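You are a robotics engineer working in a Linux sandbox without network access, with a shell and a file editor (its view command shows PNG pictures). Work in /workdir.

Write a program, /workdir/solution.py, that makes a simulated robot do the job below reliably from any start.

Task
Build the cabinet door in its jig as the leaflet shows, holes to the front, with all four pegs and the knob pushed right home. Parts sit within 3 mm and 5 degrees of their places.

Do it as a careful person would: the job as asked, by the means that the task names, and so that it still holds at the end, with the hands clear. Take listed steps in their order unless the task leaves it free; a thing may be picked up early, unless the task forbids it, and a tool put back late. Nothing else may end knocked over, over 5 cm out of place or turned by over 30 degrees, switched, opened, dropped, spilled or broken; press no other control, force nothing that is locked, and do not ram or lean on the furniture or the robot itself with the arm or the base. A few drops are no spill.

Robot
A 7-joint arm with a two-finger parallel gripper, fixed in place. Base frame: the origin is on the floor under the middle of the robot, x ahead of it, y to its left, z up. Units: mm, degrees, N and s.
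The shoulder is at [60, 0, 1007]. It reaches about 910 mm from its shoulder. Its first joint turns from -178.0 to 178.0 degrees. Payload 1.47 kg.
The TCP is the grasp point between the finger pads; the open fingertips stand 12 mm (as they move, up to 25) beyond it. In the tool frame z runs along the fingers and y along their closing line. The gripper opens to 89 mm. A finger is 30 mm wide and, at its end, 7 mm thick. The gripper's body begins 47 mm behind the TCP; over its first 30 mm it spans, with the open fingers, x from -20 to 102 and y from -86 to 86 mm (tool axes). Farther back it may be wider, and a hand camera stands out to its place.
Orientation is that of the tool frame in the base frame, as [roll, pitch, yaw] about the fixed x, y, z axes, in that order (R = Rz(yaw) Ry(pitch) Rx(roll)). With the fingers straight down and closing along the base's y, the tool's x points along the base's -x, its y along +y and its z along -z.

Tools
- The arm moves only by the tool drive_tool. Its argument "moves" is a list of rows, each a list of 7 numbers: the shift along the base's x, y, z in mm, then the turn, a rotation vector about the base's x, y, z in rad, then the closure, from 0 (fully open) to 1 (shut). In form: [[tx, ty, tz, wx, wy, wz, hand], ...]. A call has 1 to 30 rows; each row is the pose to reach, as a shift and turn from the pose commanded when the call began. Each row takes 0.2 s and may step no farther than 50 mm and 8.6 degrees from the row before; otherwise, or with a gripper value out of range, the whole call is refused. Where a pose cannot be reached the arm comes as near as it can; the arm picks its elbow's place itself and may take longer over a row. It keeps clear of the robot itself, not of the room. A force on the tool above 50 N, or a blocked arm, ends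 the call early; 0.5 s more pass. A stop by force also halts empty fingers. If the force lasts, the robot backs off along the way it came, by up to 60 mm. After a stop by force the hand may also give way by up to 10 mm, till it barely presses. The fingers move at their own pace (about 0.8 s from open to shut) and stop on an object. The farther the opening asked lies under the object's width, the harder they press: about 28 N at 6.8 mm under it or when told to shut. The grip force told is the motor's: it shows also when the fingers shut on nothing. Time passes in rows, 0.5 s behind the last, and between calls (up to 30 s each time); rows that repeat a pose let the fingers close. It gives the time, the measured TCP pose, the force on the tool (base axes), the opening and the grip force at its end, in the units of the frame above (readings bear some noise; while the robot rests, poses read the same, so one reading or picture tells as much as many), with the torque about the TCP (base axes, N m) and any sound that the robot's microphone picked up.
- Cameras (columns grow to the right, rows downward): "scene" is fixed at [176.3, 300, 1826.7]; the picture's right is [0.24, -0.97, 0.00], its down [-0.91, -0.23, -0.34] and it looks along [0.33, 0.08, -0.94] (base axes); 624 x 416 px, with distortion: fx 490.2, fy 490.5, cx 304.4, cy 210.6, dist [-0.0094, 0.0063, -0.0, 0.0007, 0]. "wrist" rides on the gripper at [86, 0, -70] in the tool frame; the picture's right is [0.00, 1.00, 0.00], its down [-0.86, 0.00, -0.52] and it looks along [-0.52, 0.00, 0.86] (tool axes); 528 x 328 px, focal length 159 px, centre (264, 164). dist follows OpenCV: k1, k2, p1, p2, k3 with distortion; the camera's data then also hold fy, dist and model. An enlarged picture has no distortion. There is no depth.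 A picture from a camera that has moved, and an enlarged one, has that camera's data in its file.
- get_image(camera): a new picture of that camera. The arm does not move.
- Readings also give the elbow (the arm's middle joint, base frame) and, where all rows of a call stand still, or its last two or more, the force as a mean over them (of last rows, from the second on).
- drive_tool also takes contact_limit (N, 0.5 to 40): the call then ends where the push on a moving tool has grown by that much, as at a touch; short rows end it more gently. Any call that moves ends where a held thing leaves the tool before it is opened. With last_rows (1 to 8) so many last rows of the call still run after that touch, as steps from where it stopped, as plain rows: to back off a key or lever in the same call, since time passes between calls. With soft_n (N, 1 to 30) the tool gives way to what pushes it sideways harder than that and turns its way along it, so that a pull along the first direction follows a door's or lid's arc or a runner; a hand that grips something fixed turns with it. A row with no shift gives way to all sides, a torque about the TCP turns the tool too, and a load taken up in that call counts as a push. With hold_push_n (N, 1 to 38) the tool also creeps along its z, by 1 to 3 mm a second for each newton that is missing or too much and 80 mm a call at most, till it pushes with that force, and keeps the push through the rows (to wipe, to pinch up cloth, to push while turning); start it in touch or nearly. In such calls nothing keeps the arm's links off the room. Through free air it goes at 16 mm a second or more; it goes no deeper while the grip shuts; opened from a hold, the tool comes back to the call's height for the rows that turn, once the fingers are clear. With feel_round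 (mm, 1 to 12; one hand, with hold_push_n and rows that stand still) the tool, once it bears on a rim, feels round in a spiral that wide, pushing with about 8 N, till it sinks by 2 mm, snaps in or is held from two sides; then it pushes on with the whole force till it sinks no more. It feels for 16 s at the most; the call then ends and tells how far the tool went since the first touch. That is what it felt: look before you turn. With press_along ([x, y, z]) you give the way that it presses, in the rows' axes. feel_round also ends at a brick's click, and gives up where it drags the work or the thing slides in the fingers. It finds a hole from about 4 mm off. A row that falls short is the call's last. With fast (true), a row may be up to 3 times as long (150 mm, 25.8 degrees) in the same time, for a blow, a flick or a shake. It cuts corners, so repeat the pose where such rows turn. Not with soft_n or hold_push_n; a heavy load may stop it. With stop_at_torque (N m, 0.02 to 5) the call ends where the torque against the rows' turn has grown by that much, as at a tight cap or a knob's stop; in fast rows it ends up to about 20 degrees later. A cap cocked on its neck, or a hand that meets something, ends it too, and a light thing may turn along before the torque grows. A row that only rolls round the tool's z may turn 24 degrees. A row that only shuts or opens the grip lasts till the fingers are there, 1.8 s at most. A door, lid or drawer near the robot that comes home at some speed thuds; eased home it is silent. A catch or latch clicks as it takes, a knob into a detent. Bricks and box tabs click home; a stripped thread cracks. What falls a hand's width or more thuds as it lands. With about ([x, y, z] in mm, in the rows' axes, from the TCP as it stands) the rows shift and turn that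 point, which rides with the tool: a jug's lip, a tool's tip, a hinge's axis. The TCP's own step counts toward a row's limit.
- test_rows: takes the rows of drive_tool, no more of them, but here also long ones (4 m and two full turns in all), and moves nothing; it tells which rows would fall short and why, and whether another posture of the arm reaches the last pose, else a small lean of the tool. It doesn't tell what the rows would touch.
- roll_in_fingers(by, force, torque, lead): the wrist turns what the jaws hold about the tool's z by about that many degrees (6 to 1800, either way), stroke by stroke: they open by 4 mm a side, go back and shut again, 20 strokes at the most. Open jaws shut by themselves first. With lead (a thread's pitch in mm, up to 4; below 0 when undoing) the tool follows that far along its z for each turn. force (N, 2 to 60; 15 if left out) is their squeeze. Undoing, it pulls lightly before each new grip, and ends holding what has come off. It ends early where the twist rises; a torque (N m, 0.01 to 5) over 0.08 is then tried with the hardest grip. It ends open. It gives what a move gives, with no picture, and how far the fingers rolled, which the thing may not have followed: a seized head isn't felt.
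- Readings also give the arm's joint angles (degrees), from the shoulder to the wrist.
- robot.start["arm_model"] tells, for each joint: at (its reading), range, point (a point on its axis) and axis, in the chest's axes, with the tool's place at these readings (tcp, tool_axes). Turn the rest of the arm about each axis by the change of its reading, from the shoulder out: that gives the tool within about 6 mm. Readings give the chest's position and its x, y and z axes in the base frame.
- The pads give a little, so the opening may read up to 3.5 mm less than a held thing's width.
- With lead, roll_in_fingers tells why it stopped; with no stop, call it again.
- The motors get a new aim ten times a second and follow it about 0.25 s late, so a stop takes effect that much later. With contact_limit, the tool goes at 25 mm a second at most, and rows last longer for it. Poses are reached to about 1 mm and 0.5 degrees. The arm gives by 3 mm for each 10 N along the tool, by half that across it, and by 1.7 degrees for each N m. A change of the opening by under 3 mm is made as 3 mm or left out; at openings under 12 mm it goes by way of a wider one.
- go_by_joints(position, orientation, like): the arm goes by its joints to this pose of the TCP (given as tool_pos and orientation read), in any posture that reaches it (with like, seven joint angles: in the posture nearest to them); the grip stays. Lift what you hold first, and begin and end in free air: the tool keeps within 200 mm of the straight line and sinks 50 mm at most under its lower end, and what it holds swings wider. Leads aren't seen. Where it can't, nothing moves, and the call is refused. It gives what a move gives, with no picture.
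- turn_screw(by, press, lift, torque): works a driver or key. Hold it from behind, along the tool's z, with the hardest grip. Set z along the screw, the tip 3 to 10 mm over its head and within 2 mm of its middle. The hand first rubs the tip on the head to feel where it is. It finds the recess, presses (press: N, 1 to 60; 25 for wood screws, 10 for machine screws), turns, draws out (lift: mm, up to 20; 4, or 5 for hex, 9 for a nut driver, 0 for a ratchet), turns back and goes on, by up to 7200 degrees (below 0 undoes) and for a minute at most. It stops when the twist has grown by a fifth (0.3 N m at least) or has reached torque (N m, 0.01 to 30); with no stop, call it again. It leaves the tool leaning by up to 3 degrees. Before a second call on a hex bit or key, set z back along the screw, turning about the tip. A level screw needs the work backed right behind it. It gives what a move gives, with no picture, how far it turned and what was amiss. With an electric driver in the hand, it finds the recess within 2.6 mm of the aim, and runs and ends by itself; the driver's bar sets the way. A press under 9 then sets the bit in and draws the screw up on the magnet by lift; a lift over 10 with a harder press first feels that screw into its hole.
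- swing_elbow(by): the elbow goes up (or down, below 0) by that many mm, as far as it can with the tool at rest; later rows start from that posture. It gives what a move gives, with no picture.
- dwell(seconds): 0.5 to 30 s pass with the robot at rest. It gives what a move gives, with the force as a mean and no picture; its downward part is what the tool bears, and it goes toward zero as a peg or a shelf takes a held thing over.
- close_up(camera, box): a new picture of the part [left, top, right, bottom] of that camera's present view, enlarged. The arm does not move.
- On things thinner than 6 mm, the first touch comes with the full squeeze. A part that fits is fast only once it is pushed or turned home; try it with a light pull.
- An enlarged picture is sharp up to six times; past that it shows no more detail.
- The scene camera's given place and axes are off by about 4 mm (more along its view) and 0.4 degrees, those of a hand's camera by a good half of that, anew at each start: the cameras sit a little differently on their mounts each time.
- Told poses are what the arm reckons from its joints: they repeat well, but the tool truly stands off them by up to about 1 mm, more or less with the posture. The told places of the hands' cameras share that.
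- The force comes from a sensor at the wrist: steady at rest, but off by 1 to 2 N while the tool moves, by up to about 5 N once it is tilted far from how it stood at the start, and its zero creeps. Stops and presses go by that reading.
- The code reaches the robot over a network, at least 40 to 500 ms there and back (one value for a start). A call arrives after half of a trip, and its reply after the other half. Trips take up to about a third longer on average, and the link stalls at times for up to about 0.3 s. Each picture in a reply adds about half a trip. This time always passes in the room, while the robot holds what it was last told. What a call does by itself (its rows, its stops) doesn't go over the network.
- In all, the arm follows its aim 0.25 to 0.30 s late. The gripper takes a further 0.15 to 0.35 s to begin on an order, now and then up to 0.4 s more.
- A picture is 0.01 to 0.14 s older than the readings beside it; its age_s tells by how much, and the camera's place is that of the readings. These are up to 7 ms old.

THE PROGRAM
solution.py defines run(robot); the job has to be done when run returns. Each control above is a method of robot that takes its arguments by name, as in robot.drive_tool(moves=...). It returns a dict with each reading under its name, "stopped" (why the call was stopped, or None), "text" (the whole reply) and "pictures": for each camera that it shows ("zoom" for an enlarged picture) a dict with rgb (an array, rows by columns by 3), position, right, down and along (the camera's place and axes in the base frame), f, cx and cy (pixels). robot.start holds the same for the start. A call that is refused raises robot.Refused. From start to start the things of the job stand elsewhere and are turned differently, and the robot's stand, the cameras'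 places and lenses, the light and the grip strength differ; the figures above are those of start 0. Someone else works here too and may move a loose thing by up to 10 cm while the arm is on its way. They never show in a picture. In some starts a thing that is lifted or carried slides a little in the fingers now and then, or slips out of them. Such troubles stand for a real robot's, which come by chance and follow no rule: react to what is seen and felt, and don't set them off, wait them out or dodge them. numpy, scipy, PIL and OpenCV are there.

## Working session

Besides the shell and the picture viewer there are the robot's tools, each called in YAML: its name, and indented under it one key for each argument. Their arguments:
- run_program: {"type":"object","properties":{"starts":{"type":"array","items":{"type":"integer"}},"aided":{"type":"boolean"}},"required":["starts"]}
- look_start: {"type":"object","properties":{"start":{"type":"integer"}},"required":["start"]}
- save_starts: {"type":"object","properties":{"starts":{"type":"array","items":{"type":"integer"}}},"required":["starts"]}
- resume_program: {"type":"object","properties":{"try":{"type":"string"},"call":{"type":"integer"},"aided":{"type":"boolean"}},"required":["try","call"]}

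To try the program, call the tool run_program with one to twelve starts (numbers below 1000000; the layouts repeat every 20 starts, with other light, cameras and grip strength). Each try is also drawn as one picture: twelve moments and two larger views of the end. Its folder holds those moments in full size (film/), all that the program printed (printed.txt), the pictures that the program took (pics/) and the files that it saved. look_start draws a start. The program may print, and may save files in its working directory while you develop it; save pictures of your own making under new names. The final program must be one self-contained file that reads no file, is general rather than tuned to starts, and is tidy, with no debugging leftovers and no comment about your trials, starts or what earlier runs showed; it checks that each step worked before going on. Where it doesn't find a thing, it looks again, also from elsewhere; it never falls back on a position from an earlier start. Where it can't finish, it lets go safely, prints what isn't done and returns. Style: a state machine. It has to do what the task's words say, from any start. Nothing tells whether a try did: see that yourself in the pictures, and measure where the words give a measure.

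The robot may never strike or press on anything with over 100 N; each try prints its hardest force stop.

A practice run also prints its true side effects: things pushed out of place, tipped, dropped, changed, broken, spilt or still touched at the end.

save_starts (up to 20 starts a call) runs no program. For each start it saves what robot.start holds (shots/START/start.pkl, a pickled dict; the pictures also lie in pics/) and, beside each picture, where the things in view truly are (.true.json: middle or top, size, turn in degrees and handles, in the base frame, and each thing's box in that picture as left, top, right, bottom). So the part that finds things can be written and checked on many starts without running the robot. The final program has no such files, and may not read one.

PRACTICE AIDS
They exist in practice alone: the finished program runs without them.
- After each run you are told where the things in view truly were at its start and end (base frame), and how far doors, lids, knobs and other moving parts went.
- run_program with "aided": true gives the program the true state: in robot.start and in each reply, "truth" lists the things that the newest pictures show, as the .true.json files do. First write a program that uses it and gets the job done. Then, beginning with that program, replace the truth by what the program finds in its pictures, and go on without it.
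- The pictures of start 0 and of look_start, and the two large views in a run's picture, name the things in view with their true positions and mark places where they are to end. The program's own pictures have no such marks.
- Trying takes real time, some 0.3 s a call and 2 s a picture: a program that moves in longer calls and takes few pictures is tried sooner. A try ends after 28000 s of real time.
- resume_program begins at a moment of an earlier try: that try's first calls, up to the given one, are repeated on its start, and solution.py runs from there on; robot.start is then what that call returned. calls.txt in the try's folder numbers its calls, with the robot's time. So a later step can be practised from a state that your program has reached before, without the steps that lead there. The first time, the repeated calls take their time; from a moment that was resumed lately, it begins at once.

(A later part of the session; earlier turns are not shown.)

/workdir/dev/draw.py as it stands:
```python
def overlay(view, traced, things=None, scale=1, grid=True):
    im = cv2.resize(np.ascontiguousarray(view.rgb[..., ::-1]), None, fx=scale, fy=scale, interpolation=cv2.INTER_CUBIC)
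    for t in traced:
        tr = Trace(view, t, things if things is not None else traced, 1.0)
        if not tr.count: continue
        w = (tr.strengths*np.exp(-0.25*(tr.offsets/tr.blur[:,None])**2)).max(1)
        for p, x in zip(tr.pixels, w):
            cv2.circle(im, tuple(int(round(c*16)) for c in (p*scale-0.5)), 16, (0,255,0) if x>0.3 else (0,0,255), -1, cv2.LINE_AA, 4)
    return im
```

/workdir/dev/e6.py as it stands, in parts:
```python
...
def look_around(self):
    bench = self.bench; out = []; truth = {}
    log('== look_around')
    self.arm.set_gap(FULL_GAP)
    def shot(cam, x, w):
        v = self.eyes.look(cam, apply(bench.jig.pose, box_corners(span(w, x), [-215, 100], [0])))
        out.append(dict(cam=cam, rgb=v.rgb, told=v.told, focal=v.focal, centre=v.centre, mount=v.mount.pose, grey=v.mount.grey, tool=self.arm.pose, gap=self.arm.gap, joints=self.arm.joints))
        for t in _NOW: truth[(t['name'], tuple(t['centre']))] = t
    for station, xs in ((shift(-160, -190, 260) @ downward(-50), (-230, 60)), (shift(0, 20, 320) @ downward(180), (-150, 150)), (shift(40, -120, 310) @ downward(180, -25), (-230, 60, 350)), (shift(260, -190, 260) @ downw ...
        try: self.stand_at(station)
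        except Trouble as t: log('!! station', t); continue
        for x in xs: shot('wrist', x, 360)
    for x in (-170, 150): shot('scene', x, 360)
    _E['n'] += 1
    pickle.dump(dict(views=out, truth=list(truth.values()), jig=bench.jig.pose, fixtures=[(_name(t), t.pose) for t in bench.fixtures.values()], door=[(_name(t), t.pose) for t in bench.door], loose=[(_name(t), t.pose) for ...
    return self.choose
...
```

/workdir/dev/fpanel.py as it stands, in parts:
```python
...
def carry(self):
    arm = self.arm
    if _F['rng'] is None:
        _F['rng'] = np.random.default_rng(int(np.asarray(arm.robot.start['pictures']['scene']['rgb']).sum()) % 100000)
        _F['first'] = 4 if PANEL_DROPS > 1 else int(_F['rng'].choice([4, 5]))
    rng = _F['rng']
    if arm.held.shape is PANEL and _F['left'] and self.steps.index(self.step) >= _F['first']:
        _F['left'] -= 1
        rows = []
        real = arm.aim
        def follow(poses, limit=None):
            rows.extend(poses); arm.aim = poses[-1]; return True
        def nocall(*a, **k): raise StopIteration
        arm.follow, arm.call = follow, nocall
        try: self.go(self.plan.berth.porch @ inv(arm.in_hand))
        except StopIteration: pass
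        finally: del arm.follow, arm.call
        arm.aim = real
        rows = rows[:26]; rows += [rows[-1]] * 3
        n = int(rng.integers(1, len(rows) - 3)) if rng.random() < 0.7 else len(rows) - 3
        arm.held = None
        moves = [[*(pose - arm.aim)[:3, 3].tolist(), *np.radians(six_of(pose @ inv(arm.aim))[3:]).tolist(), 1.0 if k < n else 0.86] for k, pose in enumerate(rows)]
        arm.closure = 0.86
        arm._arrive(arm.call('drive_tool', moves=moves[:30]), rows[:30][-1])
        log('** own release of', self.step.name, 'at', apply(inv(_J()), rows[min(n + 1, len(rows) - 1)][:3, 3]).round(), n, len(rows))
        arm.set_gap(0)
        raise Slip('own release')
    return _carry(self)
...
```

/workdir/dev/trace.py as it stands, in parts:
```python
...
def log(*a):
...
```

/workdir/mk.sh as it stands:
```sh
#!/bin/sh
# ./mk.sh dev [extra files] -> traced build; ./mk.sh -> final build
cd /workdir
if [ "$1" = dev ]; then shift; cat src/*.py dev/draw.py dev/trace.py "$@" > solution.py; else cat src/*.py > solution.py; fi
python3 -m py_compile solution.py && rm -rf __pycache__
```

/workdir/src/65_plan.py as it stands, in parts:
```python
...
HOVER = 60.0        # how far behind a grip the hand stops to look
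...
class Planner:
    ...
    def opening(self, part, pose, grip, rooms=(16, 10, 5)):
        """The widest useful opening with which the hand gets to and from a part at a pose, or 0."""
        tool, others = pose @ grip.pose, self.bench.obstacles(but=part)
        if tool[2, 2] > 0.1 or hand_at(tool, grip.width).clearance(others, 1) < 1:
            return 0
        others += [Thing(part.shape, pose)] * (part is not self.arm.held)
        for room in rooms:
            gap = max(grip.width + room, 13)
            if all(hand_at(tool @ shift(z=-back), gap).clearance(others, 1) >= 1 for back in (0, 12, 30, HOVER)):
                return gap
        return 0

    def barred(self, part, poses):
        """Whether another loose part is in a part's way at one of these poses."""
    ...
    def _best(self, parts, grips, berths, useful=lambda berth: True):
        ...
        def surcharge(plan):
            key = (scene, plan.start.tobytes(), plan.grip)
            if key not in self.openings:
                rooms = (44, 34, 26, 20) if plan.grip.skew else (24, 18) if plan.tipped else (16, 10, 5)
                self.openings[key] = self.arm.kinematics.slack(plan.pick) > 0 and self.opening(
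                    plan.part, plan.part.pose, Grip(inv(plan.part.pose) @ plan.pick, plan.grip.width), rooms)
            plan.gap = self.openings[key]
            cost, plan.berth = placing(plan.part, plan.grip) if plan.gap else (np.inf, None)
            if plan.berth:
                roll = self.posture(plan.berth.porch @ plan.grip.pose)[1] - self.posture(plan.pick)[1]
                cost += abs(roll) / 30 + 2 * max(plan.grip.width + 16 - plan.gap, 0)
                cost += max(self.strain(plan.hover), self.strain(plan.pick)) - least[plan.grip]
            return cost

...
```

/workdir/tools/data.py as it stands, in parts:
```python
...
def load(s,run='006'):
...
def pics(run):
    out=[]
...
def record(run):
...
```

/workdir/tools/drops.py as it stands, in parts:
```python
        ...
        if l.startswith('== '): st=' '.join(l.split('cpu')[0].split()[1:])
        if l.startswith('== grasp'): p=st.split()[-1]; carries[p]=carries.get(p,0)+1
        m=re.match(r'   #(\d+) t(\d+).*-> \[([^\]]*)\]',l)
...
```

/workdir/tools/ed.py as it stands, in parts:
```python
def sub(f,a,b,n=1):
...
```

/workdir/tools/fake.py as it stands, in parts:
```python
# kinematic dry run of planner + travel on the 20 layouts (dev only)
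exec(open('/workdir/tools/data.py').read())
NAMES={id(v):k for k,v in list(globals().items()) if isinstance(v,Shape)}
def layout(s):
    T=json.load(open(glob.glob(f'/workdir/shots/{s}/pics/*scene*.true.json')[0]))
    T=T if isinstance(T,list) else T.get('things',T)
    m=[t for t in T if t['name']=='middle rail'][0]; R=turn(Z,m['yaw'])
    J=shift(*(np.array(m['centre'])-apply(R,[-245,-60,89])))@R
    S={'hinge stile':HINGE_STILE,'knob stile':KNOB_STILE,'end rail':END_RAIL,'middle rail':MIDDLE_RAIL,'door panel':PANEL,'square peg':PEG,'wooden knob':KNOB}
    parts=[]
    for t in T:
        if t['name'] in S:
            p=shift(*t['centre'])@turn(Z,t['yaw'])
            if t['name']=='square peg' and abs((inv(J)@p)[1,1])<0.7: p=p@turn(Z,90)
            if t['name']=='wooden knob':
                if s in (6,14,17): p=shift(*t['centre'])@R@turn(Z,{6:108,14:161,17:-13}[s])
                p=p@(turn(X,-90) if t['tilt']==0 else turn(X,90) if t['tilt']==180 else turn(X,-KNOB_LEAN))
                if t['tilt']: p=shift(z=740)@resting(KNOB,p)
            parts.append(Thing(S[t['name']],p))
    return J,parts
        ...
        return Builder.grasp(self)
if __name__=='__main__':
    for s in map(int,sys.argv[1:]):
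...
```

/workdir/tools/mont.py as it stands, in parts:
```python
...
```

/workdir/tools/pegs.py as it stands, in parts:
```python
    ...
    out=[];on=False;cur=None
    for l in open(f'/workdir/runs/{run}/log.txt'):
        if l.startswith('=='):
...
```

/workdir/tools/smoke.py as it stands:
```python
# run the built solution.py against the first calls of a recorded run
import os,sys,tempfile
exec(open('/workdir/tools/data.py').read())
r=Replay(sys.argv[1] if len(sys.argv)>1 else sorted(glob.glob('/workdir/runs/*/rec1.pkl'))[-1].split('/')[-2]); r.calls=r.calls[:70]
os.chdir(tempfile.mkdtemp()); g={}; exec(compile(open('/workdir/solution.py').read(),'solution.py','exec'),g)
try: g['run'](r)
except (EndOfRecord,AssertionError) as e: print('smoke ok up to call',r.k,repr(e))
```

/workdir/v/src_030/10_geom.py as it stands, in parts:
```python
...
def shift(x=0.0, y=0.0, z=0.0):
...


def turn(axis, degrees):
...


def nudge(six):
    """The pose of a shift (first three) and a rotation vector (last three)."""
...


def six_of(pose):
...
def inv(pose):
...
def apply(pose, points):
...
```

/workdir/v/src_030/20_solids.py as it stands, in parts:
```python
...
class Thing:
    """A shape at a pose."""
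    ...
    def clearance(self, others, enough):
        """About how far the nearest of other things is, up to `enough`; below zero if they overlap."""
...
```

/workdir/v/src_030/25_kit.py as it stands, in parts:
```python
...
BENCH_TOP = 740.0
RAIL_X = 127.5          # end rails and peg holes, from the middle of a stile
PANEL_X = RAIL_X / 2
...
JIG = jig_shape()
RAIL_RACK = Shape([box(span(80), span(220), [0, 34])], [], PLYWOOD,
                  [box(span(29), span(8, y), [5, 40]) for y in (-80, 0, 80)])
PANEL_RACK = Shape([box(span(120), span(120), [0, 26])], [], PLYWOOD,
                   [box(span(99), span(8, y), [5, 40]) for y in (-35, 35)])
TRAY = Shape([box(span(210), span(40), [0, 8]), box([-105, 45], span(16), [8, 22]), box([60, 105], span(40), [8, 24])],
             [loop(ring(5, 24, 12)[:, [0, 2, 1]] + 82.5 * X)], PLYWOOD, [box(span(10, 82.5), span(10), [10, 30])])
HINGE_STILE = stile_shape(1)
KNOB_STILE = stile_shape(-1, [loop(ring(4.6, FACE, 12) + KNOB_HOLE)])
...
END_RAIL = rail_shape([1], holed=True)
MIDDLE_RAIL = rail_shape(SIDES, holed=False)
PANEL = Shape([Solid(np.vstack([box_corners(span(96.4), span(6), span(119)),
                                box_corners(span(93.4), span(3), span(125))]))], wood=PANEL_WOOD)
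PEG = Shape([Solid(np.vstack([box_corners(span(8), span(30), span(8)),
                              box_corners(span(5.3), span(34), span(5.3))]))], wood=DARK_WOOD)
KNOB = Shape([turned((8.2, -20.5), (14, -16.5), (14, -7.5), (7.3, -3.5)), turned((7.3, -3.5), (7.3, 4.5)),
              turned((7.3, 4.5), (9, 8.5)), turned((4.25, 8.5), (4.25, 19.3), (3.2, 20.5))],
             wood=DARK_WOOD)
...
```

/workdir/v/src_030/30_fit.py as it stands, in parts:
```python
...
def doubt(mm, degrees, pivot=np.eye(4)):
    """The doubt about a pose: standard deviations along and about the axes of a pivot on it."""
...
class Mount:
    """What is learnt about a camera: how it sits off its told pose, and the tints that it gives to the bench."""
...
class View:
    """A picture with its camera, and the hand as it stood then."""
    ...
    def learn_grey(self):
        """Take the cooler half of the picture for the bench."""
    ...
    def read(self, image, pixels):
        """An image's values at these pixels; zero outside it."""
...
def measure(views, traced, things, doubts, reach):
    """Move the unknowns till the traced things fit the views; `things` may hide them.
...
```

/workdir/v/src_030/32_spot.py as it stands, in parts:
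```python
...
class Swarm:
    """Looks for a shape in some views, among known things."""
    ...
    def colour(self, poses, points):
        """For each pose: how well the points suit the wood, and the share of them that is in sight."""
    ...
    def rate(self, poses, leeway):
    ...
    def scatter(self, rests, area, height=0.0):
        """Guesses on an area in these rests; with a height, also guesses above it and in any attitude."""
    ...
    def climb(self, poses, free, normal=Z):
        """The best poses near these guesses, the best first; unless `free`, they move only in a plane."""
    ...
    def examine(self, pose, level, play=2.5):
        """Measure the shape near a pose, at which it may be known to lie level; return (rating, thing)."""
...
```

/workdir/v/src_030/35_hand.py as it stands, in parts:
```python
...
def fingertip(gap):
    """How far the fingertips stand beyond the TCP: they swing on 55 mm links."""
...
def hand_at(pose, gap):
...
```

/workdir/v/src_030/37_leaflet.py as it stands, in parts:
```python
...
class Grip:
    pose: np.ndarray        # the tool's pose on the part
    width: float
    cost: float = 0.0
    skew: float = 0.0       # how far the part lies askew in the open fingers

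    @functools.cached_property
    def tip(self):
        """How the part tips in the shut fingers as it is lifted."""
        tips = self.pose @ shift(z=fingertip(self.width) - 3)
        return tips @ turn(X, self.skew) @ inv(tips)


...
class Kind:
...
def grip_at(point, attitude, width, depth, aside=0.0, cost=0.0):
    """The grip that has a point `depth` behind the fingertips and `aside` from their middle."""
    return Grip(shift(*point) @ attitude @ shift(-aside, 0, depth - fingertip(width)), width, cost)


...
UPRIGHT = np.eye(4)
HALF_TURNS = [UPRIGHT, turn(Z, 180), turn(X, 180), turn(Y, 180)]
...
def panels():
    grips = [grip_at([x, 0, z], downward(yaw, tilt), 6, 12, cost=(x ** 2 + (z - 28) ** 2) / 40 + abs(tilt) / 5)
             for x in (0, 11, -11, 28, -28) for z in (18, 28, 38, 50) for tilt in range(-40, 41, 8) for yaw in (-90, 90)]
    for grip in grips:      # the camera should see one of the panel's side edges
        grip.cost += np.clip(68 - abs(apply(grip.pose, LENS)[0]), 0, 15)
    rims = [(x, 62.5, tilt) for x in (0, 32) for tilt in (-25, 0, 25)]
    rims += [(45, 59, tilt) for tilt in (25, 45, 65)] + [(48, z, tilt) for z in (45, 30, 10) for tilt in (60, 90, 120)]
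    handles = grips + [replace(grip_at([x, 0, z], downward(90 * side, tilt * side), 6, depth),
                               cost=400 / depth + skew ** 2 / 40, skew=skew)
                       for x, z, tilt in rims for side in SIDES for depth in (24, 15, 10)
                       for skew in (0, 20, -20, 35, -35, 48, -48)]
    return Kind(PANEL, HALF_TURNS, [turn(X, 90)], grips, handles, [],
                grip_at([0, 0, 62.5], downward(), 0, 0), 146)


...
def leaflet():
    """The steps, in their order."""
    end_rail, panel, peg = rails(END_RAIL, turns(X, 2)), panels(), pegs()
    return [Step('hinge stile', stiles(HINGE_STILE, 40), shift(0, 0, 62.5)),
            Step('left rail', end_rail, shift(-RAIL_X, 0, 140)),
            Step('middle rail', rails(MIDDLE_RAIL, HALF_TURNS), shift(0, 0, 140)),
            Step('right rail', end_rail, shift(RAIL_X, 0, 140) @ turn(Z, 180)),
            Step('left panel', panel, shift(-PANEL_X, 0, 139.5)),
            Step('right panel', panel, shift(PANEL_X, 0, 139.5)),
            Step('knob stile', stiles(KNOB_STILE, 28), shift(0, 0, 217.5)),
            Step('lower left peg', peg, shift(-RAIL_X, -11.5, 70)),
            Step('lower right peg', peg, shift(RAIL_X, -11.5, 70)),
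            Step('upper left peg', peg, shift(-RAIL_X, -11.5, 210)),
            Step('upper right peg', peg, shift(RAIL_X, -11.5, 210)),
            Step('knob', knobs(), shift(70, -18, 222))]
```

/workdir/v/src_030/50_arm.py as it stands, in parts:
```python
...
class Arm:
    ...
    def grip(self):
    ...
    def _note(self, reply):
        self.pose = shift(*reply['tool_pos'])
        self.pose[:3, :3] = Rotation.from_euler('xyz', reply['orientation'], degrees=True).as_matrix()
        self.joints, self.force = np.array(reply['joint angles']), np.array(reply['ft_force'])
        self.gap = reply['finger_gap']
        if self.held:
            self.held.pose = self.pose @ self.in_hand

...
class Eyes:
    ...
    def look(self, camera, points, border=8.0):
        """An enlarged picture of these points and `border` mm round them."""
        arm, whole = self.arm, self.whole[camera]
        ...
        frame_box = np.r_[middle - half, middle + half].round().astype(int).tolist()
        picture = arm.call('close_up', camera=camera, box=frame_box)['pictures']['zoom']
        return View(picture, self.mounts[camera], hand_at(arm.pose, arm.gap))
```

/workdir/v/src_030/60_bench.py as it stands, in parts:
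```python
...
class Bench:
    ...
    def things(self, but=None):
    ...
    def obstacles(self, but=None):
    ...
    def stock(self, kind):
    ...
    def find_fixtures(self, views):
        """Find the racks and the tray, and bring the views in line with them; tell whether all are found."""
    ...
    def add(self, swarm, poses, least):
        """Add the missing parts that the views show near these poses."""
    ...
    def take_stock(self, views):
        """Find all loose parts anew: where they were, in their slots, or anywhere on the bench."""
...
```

```bash
cd /workdir && cat > tools/stock.py <<'E'
# stock.py grab RUN... : save the first tours after troubles;  stock.py FILE... : find the parts in them, against the truth
import sys,re,os
exec(open('/workdir/tools/data.py').read())
TN={'hinge stile':HINGE_STILE,'knob stile':KNOB_STILE,'end rail':END_RAIL,'middle rail':MIDDLE_RAIL,'door panel':PANEL,'square peg':PEG,'wooden knob':KNOB}
def grab(run):
    L=open(f'/workdir/runs/{run}/log.txt').read().splitlines(); tours=[]; n=0; want=0
    for l in L:
        if m:=re.match(r'   #(\d+)',l): n=int(m[1])
        if l.startswith('== grasp'): want=1
        if l.startswith('== look_around'): a=n; name=l[15:].split(' cpu')[0]
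        if ' stock ' in l and want:
            want=0; tours.append((a,n+4,name,[np.array(eval(x)) for x in re.findall(r'array\((\[.*?\])\)',l)]))
    if not tours: return
    R=record(run); m=[t for c in R[1:30] for t in c[2].get('truth') or [] if t['name']=='middle rail'][0]; Y_=turn(Z,round(m['yaw']/45)*45)
    J=shift(*(np.array(m['centre'])-apply(Y_,[-245,-60,89])))@Y_
    grey=[c[2]['pictures']['zoom'] for c in R[1:40] if c[0]=='close_up'][7]
    for a,b,name,mounts in tours:
        last=None; pics=[]; truth={}
        for k,(c,args,r) in enumerate(R[1:b+1]):
            if c!='close_up': last=r
            elif k>=a:
                pics.append((args['camera'],r['pictures']['zoom'],last['tool_pos'],last['orientation'],last['finger_gap']))
                for t in r.get('truth') or []:
                    if t['name'] in TN: truth[(t['name'],*np.round(np.array(t['centre'])/4))]=t
        pickle.dump(dict(J=J,grey=grey,pics=pics,step=name,mounts=mounts,truth=list(truth.values())),open(f'/workdir/data/stock_{run}_{a}.pkl','wb'))
def scene(f):
    d=pickle.load(open(f,'rb')); J=d['J']; steps=leaflet(); b=Bench(Thing(JIG,J),steps)
    b.fixtures.update({RAIL_RACK:Thing(RAIL_RACK,J@shift(-245,-60)),PANEL_RACK:Thing(PANEL_RACK,J@shift(260,-10)),TRAY:Thing(TRAY,J@shift(290,-140))})
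    for st in steps:
        if st.name==d['step']: break
        st.part=Thing(st.kind.shape,J@st.seat)
    M={'wrist':Mount(False),'scene':Mount(True)}
    for m,six in zip(M.values(),d['mounts']): m.pose=nudge(six)
    View(d['grey'],M['wrist']).learn_grey(); views=[]; own={}
    for cam,p,pos,ori,gap in d['pics']:
        T=shift(*pos); T[:3,:3]=Rotation.from_euler('xyz',ori,degrees=True).as_matrix()
        views.append(View(p,own.setdefault(tuple(pos),copy.copy(M[cam])) if cam=='wrist' else M[cam],hand_at(T,gap)))
    W=[v for v in views if not v.mount.sees_arm]; A=[v for v in views if v.mount.sees_arm]
    b.find_fixtures(W); A[0].learn_grey(); measure(A,b.things(),b.things(),{A[0].mount:doubt([3,3,6],.35)},22)
    loose=[t for t in d['truth'] if not any(p.shape is TN[t['name']] and np.linalg.norm(p.place-t['centre'])<9 for p in b.door)]
    return b,views,loose,st
def test(f):
    b,views,loose,st=scene(f); t0=time.time(); b.take_stock(views); J=b.jig.pose; out=[]
    near=lambda p,t:p.shape is TN[t['name']] and np.linalg.norm(p.place-t['centre'])<5
    out+=['MISSED %s %s t%d'%(t['name'],apply(inv(J),t['centre']).round(),t['tilt']) for t in loose if not any(near(p,t) for p in b.loose) and (TN[t['name']] is st.kind.shape or TN[t['name']] not in (PEG,KNOB))]
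    out+=['FALSE %s %s'%([k for k in TN if TN[k] is p.shape][0],six_of(inv(J)@p.pose).round()) for p in b.loose if not any(near(p,t) for t in loose)]
    print(os.path.basename(f)[6:-4],st.name,'%.0fs'%(time.time()-t0),re.sub(' +',' ','; '.join(out)) or 'ok',flush=True)
if __name__=='__main__':
    if sys.argv[1]=='grab':
        for r in sys.argv[2:]: grab(r)
    else:
        for f in sys.argv[1:]: test(f)
E
export OMP_NUM_THREADS=1; time python3 tools/stock.py grab $(ls runs | grep "^02[6-9]\|^03"); ls data/stock_* | wc -l; du -sh data
cat > tools/stockall.sh <<'E'
#!/bin/sh
# stockall.sh out files...
export OMP_NUM_THREADS=1; o=$1; shift
ls "$@" | xargs -P 2 -n 4 python3 /workdir/tools/stock.py > $o 2>&1
echo "$(grep -c ' ok$' $o) ok of $(wc -l < $o)"; grep -v ' ok$' $o | sort
E
```

```text
76
2.1G	data
real	0m3.786s
user	0m1.087s
sys	0m2.493s
```

```bash
cd /workdir && time sh tools/stockall.sh /tmp/s0.txt data/stock_*
```

```text
Still running in the background as job /tmp/bash_jobs.1000/a3019495d493 (pid 2548).
```

```bash
cat /tmp/bash_jobs.1000/a3019495d493/stdout | cut -c1-200
```

```text
54 ok of 76
026_start100_474 knob 5s FALSE wooden knob [ 472. -148. 21. 4. 125. 124.]
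026_start116_38 hinge stile 30s FALSE square peg [ 423. -134. 25. -31. -104. 135.]
026_start116_432 knob 10s MISSED wooden knob [ 246. -539. -729.] t73
026_start117_409 knob 10s MISSED wooden knob [ 156. -409. -729.] t73
029_start157_133 left panel 19s MISSED end rail [ 116. -133. 22.] t90
029_start157_587 knob 6s MISSED end rail [ 118. -150. 22.] t90
029_start157_627 knob 14s MISSED end rail [ 118. -152. 22.] t90; MISSED wooden knob [ 99. -124. 11.] t73
030_start200_171 left panel 24s MISSED door panel [-466. -317. -737.] t180
030_start202_176 left panel 25s MISSED door panel [ -39. -101. 30.] t153
030_start203_170 left panel 24s MISSED door panel [ 114. -104. 30.] t153
030_start205_170 left panel 24s MISSED door panel [-77. -76. 35.] t33
030_start207_141 left panel 21s MISSED door panel [ 83. -52. 48.] t90
030_start207_169 left panel 27s MISSED door panel [ 65. -84. 27.] t152
030_start210_174 left panel 27s FALSE knob stile [ -17. -194. 9. 90. -1. -2.]; FALSE square peg [ 331. -144. 26. -1. -3. -179.]; FALSE square peg [ 225. -138. 26. 1. 0. -3.]; FALSE door panel [ 36. -9
030_start212_146 left panel 22s MISSED door panel [ 27. -56. 48.] t90
030_start212_174 left panel 24s MISSED door panel [ 27. -56. 48.] t90
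030_start218_262 left panel 22s MISSED door panel [244. -49. 80.] t94
031_start220_149 left panel 15s MISSED door panel [-556. -661. -737.] t0
031_start220_193 right panel 24s MISSED door panel [-556. -661. -737.] t0
032_start221_90 middle rail 18s FALSE end rail [-245. 20. 89. 0. 0. -179.]; FALSE door panel [260. -45. 69. -0. -0. -0.]; FALSE door panel [260. 25. 69. -0. 0. -0.]; FALSE knob stile [ 11. -170. 23. 0
032_start223_191 right panel 22s MISSED door panel [ 28. -56. 48.] t90
032_start229_200 left panel 21s MISSED door panel [249. 116. 20.] t16; MISSED door panel [256. 67. 23.] t19
```

```bash
cd /workdir && cat > tools/stock1.py <<'E'
import sys; A_=sys.argv[1:]; __name__='x'
exec(open('/workdir/tools/stock.py').read())
for f in A_:
    b,views,loose,st=scene(f'/workdir/data/stock_{f}.pkl'); J=b.jig.pose
    ks=[k for k in b.kinds.values() if k.shape is KNOB_STILE][0]
    sw=Swarm(views,KNOB_STILE,b.obstacles()); b.add(sw,sw.climb(sw.scatter(ks.rests,b.top,40),True),.3)
    print(f,[(apply(inv(J),t['centre']).round(),t['tilt']) for t in loose if t['name']=='door panel'])
    sw=Swarm(views,PANEL,b.obstacles())
    for rep in range(2):
        P=sw.climb(sw.scatter(st.kind.rests,b.top,40),True)
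        for p in P[:5]:
            r,t=sw.examine(p,False); print('  ',(inv(J)@p)[:3,3].round(),'n',(inv(J)@p)[:3,1].round(1),'rate %.2f'%sw.rate(p[None],1)[0],'col',sw.colour(p[None],sw.inner).ravel(),'ex %.2f'%r,(inv(J)@t.pose)[:3,3].round())
        print()
E
export OMP_NUM_THREADS=1; (python3 tools/stock1.py 030_start203_170 032_start223_191 > /tmp/a.txt 2>&1 & python3 tools/stock1.py 030_start207_169 032_start229_200 > /tmp/b.txt 2>&1; wait); cat /tmp/a.txt /tmp/b.txt | sed 's/  */ /g'
```

```text
030_start203_170 [(array([ 114., -104., 30.]), 153), (array([ 40., -85., 26.]), 153)]
 [ 40. -85. 26.] n [-0. 0.4 0.9] rate 0.59 col [0.92 1. ] ex 0.45 [ 40. -84. 26.]
 [ 41. -89. 30.] n [-0. 0.5 0.9] rate 0.53 col [0.92 1. ] ex 0.46 [ 40. -85. 26.]
 [ 117. -100. 46.] n [0.1 0.2 1. ] rate 0.48 col [0.82 1. ] ex 0.28 [118. -99. 47.]
 [ 42. -85. 32.] n [-0. 0.3 0.9] rate 0.46 col [0.89 0.98] ex 0.44 [ 41. -84. 27.]
 [ 40. -97. 31.] n [-0. 0.3 0.9] rate 0.42 col [0.86 1. ] ex 0.00 [ 40. -96. 30.]

 [ 40. -85. 25.] n [0. 0.4 0.9] rate 0.60 col [0.92 1. ] ex 0.46 [ 40. -84. 26.]
 [ 115. -105. 31.] n [-0. 0.4 0.9] rate 0.55 col [0.9 1. ] ex 0.39 [ 115. -104. 31.]
 [ 115. -102. 37.] n [0. 0.3 0.9] rate 0.50 col [0.85 1. ] ex 0.27 [ 115. -102. 36.]
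 [ 117. -100. 46.] n [0.1 0.2 1. ] rate 0.48 col [0.82 1. ] ex 0.28 [118. -99. 47.]
 [ 50. -86. 50.] n [-0.1 0.3 0.9] rate 0.40 col [0.84 1. ] ex 0.00 [ 49. -87. 51.]

032_start223_191 [(array([ 28., -56., 48.]), 90)]
 [ 29. -55. 65.] n [ 0. -1. 0.] rate 0.33 col [0.67 1. ] ex 0.00 [ 29. -56. 69.]
 [ 27. -16. 98.] n [ 0. -1. -0.2] rate 0.25 col [0.7 0.94] ex 0.00 [ 26. -16. 96.]
 [ 18. -49. 37.] n [-0. 1. 0.1] rate 0.24 col [0.83 0.72] ex 0.00 [ 15. -51. 37.]
 [ 71. -24. 109.] n [0. 1. 0.2] rate 0.24 col [0.73 0.91] ex 0.00 [ 72. -23. 109.]
 [ 18. -57. 63.] n [-0. -1. -0.1] rate 0.23 col [0.68 1. ] ex 0.13 [ 15. -59. 60.]

 [ 43. -54. 37.] n [-0. 1. 0.] rate 0.30 col [0.81 0.72] ex 0.00 [ 42. -55. 37.]
 [ 55. -15. 85.] n [0. 1. 0.2] rate 0.23 col [0.7 0.83] ex 0.00 [ 54. -14. 88.]
 [ 23. -16. 99.] n [ 0. -1. -0.2] rate 0.23 col [0.68 0.91] ex 0.00 [ 22. -16. 98.]
 [-20. -12. 152.] n [-0.1 -1. 0.1] rate 0.23 col [0.68 1. ] ex 0.00 [-21. -10. 153.]
 [ 29. -55. 80.] n [ 0. -1. -0.1] rate 0.23 col [0.57 1. ] ex 0.00 [ 32. -54. 81.]

030_start207_169 [(array([ 65., -84., 27.]), 152), (array([194., -65., 32.]), 24)]
 [193. -65. 32.] n [ 0. -0.4 0.9] rate 0.65 col [0.92 1. ] ex 0.48 [194. -65. 32.]
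 [ 65. -85. 28.] n [0. 0.5 0.9] rate 0.46 col [0.92 1. ] ex 0.34 [ 65. -84. 27.]
 [194. -67. 40.] n [-0. -0.2 1. ] rate 0.37 col [0.78 1. ] ex 0.45 [194. -65. 32.]
 [ 82. -70. 67.] n [ 0. -0.3 0.9] rate 0.33 col [0.86 1. ] ex 0.19 [ 84. -70. 66.]
 [210. -75. 73.] n [ 0.3 -0.8 0.5] rate 0.32 col [0.85 1. ] ex 0.18 [210. -75. 74.]

 [194. -65. 33.] n [ 0. -0.4 0.9] rate 0.66 col [0.92 1. ] ex 0.48 [194. -65. 32.]
 [ 64. -85. 26.] n [0. 0.4 0.9] rate 0.48 col [0.92 1. ] ex 0.00 [ 64. -86. 25.]
 [ 65. -88. 32.] n [-0. 0.5 0.8] rate 0.38 col [0.9 1. ] ex 0.26 [ 65. -89. 29.]
 [ 83. -69. 67.] n [-0. -0.3 1. ] rate 0.32 col [0.86 1. ] ex 0.18 [ 83. -69. 66.]
 [ 83. -71. 72.] n [ 0. -0.4 0.9] rate 0.32 col [0.83 1. ] ex 0.18 [ 82. -71. 70.]

032_start229_200 [(array([249., 116., 20.]), 16), (array([256., 67., 23.]), 19)]
 [250. 115. 21.] n [-0.1 0.2 1. ] rate 0.50 col [0.91 0.85] ex 0.00 [249. 116. 20.]
 [256. 68. 23.] n [-0. 0.3 0.9] rate 0.45 col [0.92 1. ] ex 0.26 [256. 68. 22.]
 [255. 70. 26.] n [-0. 0.3 1. ] rate 0.41 col [0.91 1. ] ex 0.25 [256. 69. 26.]
 [256. 72. 34.] n [-0.1 0.1 1. ] rate 0.33 col [0.86 1. ] ex 0.16 [257. 72. 35.]
 [257. 70. 31.] n [0.2 0.3 0.9] rate 0.32 col [0.85 1. ] ex 0.21 [256. 69. 27.]

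 [250. 115. 20.] n [-0.1 0.2 1. ] rate 0.50 col [0.9 0.85] ex 0.00 [249. 116. 20.]
 [256. 68. 23.] n [0. 0.3 0.9] rate 0.45 col [0.92 1. ] ex 0.25 [256. 68. 22.]
 [264. 108. 35.] n [-0.2 0.2 1. ] rate 0.31 col [0.72 0.96] ex 0.00 [264. 108. 34.]
 [260. 72. 34.] n [-0.1 0. 1. ] rate 0.29 col [0.85 1. ] ex 0.15 [257. 73. 37.]
 [246. 107. 64.] n [ 0.7 0.1 -0.7] rate 0.28 col [0.75 0.96] ex 0.00 [247. 107. 62.]
```

```bash
cd /workdir && python3 - <<'E'
exec(open('tools/ed.py').read())
sub('src/37_leaflet.py',"return Kind(PANEL, HALF_TURNS, [turn(X, 90)], grips, handles, [],","return Kind(PANEL, HALF_TURNS, [turn(X, 90), turn(Y, 90), UPRIGHT], grips, handles, [],")
sub('src/65_plan.py',"""        if tool[2, 2] > 0.1 or hand_at(tool, grip.width).clearance(others, 1) < 1:
            return 0
        others += [Thing(part.shape, pose)] * (part is not self.arm.held)
        for room in rooms:
            gap = max(grip.width + room, 13)
            if all(hand_at(tool @ shift(z=-back), gap).clearance(others, 1) >= 1 for back in (0, 12, 30, HOVER)):
                return gap
        return 0
""","""        if tool[2, 2] > 0.1 or hand_at(tool, grip.width).clearance(others, 1) < 1:
            return 0
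        things = others + [Thing(part.shape, pose)] * (part is not self.arm.held)
        for room in rooms:
            gap = max(grip.width + room, 13)
            if (all(hand_at(tool @ shift(z=-back), gap).clearance(things, 1) >= 1 for back in (0, 12, 30, HOVER))
                    and all(hand_at(tool, gap - less).clearance(others, 1) >= 1 for less in range(16, room, 16))):
                return gap
        return 0
""")
E
cat > tools/ln.sh <<'E'
#!/bin/sh
# ln.sh run pattern count [width] [nth]: log lines from a pattern on
n=$(grep -n "$2" /workdir/runs/$1/log.txt | sed -n "${5:-1}p" | cut -d: -f1)
sed -n "$n,$((n+$3))p" /workdir/runs/$1/log.txt | sed "s/'contact_limit': /L/; s/ r0 / /; s/drive //; s/  */ /g; s/\[ /[/g; s/ \]/]/g; s/stopped in row/row/; s/; the commanded pose is now.*//" | cut -c1-${4:-170}
E
sh tools/ln.sh 032_start226 "c74 gap 50" 16;  sh tools/ln.sh 032_start226 "c84 gap 50" 10; sh tools/ln.sh 032_start226 "c57 gap 32" 16; sh tools/stockall.sh /tmp/s1.txt data/stock_030_start2{07,12}* data/stock_032_start223*
```

```text
== grasp right panel cpu 82 grip w6 c74 gap 50 [-0.61 -0.01 -0.79] perch
 #190 t362 n1 [0. 0. 0.] -> [118.8 -75.9 93.9] F [0 0 0] gap 50.0 
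 #191 t363 n1 [0.3 -0.4 1.3] -> [119. -76.2 95.2] F [0 0 0] gap 50.0 
 #192 t366 n3 [-36.6 -0.7 -47.5] {L8.0} -> [82.3 -76.5 48.1] F [0 0 0] gap 50.0 
 #193 t368 n1 [0. 0. 0.] -> [83.2 -76.9 48.5] F [1 1 2] gap 9.7 
 TRUE door panel [18.9 -91.5 24.] y1 t21
 TRUE knob stile [-10.8 -165.1 22.] y-13 t90
 #194 t372 n4 [-13.3 -16.3 80.] {L15.0} -> [69.1 -94. 127.9] F [0 0 -1] gap 6.1 
 TRUE door panel [13.2 -95.8 74.] y-14 t49
 TRUE knob stile [-10.8 -165.1 22.] y-12 t90
 #195 t374 n2 [-0. -0. 35.] {L38.0} -> [69.4 -93. 163.3] F [0 0 0] gap 6.1 
 TRUE door panel [13.2 -94.3 109.] y-14 t50
== carry right panel cpu 82 
 #196 t376 n1 [0. -0. 25.] -> [69.9 -93.8 188.] F [0 0 0] gap 6.1 
 TRUE door panel [13.9 -95. 133.] y-14 t50
 #197 t378 n10 [239. 47.6 -34.1] r63 -> [308.8 -45.9 154.1] F [-1 0 0] gap 6.1 
 TRUE door panel [239.5 -54.6 119.] y11 t89
== grasp right panel cpu 132 grip w6 c84 gap 50 [0.56 0.22 -0.8] perch
 #239 t485 n1 [0. 0. 0.] -> [-91.7 -87.5 104.9] F [0 0 0] gap 49.7 
 #240 t486 n1 [-0.1 -14.9 -11.7] -> [-92.8 -102.3 93.1] F [0 0 0] gap 49.7 
 #241 t489 n3 [33.6 13. -48.] {L8.0} -> [-59. -89.9 45.1] F [0 0 0] gap 49.7 
 #242 t491 n1 [0. 0. 0.] -> [-62.2 -90.8 46.8] F [-4 -2 4] gap 14.4 
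 TRUE door panel [-3.8 -70.3 37.] y7 t35
 #243 t493 n4 [26.2 -40. 70.] {L15.0} -> [-52.2 -100.5 63.8] F [0 1 0] gap 0.0 row 2: the held thing left the tool
 TRUE door panel [25.2 -88. 26.] y-10 t20
!! TROUBLE the part has left the fingers
== trace_slip right panel cpu 132 
 #244 t494 n1 [0. 0. 0.] -> [-52. -100.7 63.5] F [0 0 0] gap 13.0 
== grasp right panel cpu 155 grip w6 c57 gap 32 [-0.77 -0.06 -0.63] perch
 #270 t559 n1 [0. 0. 0.] -> [110.6 -76.9 92.9] F [0 0 0] gap 32.0 
 #271 t561 n3 [16.2 -9. -16.] r12 -> [126.9 -86.8 76.7] F [-1 0 0] gap 32.0 
 #272 t564 n3 [-46.3 -3.8 -37.9] {L8.0} -> [80.3 -90.3 39.] F [0 0 0] gap 32.0 
 #273 t566 n6 [0. -0. -6.] {L4.0} -> [81.8 -89.3 34.4] F [0 1 3] gap 32.0 
 #274 t566 n1 [-0. -0. 6.] -> [80.7 -90.2 38.5] F [-1 0 0] gap 32.0 
 #275 t568 n1 [0. 0. 0.] -> [80.7 -90.4 40.] F [0 -1 4] gap 15.1 
 TRUE door panel [22.4 -89.4 27.] y-10 t23
 #276 t571 n3 [-6.9 -10.6 60.] {L15.0} -> [73.3 -100.9 99.3] F [0 0 0] gap 6.1 
 TRUE door panel [21. -92.2 66.] y-22 t45
 #277 t573 n2 [-0. -0. 35.] {L38.0} -> [73.5 -100.9 133.9] F [-1 0 0] gap 6.1 
 TRUE door panel [21.7 -91.5 100.] y-23 t45
== carry right panel cpu 155 
 #278 t575 n6 [-0. 0. 125.] -> [73.9 -100.8 258.9] F [0 0 0] gap 6.1 
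 TRUE door panel [21.7 -91.5 225.] y-23 t45
 #279 t578 n10 [242.7 55.1 -120.9] r64 -> [316.4 -46. 137.7] F [0 0 0] gap 6.1 
 TRUE door panel [256.4 -46.1 120.] y0 t90
5 ok of 6
030_start207_169 left panel 25s MISSED door panel [ 65. -84. 27.] t152
```

```bash
cd /workdir && python3 - <<'E'
exec(open('tools/ed.py').read())
sub('src/37_leaflet.py',"""    skew: float = 0.0       # how far the part lies askew in the open fingers
""","""    depth: float = 0.0      # how far the part reaches in between the fingers
    skew: float = 0.0       # how far it lies askew in them while they are open
""")
sub('src/37_leaflet.py',"""        tips = self.pose @ shift(z=fingertip(self.width) - 3)
        return tips @ turn(X, self.skew) @ inv(tips)
""","""        pivot = self.pose @ shift(z=fingertip(self.width) - self.depth / 2)
        return pivot @ turn(X, self.skew) @ inv(pivot)
""")
sub('src/37_leaflet.py',"depth - fingertip(width)), width, cost)","depth - fingertip(width)), width, cost, depth)")
sub('src/65_plan.py',"rooms = (44, 34, 26, 20) if","rooms = (36, 28, 22, 16) if")
E
export OMP_NUM_THREADS=1; (python3 tools/fallen.py 0 1 2 3 4 5 6 7 8 10 > /tmp/a.txt 2>&1 & python3 tools/fallen.py 11 12 13 15 16 17 18 19 20 > /tmp/b.txt 2>&1; wait); cat /tmp/a.txt /tmp/b.txt | tr -d "'" | sed 's/PAN //g; s/ PERCH//g; s/| c[0-9]* g16 [^|]*$//' | cut -c1-200
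```

```text
0 0 39s OK y-122 c47 g28 42/168>0/0 SKEW-35@[32. 63.] s0,0 
1 1 13s OK y-144 c98 g22 70/44^>60/90 SKEW48@[63. 10.] s13,23 | c37 g22 70/-180>0/0 SKEW20@[ 0. 72.] s5,0 
2 1 3s OK y-84 c47 g22 53/148^>25/0v SKEW-35@[-0. 63.] s7,0 
3 2 3s OK y-139 c98 g36 17/91>0/0 SKEW48@[32. 77.] s0,0 
OOR [  7.82  62.45 -28.09  31.94  40.71 108.17  40.81]
release: a pose is out of reach
RECOVER at right panel [329.22 -44.98 176.82]
4 3 3s FAIL y-118 c37 g36 48/125v>25/180v SKEW-20@[49. 68.] s6,0
5 3 4s OK y-105 c57 g16 47/175v>25/-180^ SKEW-35@[36. 71.] s0,0 
6 5 14s OK y-142 c84 g36 53/147^>60/90 SKEW-48@[58. 10.] s10,17 | c37 g22 70/-180>0/0 SKEW20@[ 0. 72.] s8,0 
7 7 4s OK y-89 c74 g36 26/-153^>25/180v SKEW-48@[45. 60.] s0,0 
8 10 3s OK y-86 c98 g22 38/178v>25/0^ SKEW48@[-6. 76.] s2,0 
10 12 25s OK y-72 c27 g36 67/157^>25/0v SKEW-20@[32. 63.] s4,0 
11 18 16s OK y-111 c84 g28 33/6v>64/123^ SKEW48@[56.  5.] s0,0 | c57 g36 55/-180>0/0 SKEW35@[32. 72.] s7,0 
12 7 5s OK y-130 c57 g16 48/178^>25/180v SKEW35@[ 4. 71.] s1,0 
13 3 5s OK y-131 c57 g36 28/90>0/-180 SKEW-35@[32. 72.] s1,0 
15 3 16s OK y-128 c37 g36 30/7^>64/123v SKEW20@[56. 25.] s1,1 | c37 g22 70/-180>0/0 SKEW20@[32. 72.] s6,0 
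16 2 18s OK y-161 c84 g36 53/145^>60/90 SKEW-48@[58. 10.] s11,17 | c57 g36 55/0>0/-180 SKEW-35@[32. 72.] s3,0 
17 7 3s OK y-73 c98 g28 49/26v>0/-180 SKEW-48@[ 0. 77.] s11,0 
18 7 4s OK y-65 c47 g36 38/169^>25/0v SKEW-35@[-0. 63.] s0,0 
19 1 3s OK y-64 c47 g22 26/90>0/-180 SKEW-35@[ 0. 63.] s0,0 
20 2 19s OK y-141 c71 g16 74/148^>60/90 SKEW-35@[63. 10.] s10,17 | c57 g36 55/0>0/0 SKEW35@[32. 72.] s3,0 
```

```bash
cd /workdir && ./mk.sh dev && export OMP_NUM_THREADS=1 && python3 tools/smoke.py 028_start148 2>&1 | tail -1; cat tools/fakeall.sh; sh tools/fakeall.sh "12 2" "14 6" | cut -c1-420
```

```text
smoke ok up to call 70 EndOfRecord()
cd /workdir; (timeout 550 python3 -u tools/fake.py $1 > /tmp/o1 2>&1 & timeout 550 python3 -u tools/fake.py $2 > /tmp/o2 2>&1; wait); cat /tmp/o1 /tmp/o2 | uniq | sed -E 's/[A-Z]{3} c0 g16 0\/-?[0-9]+>0\/-?[0-9]+ s[0-5],[0-5] \| //g; s/PEG c[0-9]+ g1[06] 25\/-?[0-9]+v>25\/90v s[0-9],[0-9] \| //g' | cut -c1-420
12 23s rows 1029 y-183 PAN c9 g16 32/0v>32/0v s0,0 | PAN c20 g24 24/7^>24/0^ TIP s0,0 | PEG c9 g16 25/90v>25/90v s0,10 | KNO c13 g16 18/-8^>0/-90 s0,0
2 19s rows 1286 y-148 PAN c3 g16 0/180>0/-180 s0,0 | KNO c15 g16 72/116^>9/0v PERCH s5,0 | KNO c4 g16 0/0>18/90v s0,0
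14 27s rows 1142 y-150 PAN c9 g16 32/0v>32/0v s0,0 | PAN c20 g24 24/7^>24/0^ TIP s0,0 | PEG c15 g16 25/90v>25/90v s0,10 | KNO c20 g5 29/-24>0/90 PERCH s5,0 | KNO c4 g16 0/-90>18/90v s0,0
6 12s rows 1199 y-170 PAN c3 g16 0/180>0/-180 s0,0 | PEG c16 g5 25/82v>25/90v s2,0 | KNO c34 g10 14/-74>18/90v s0,0
```

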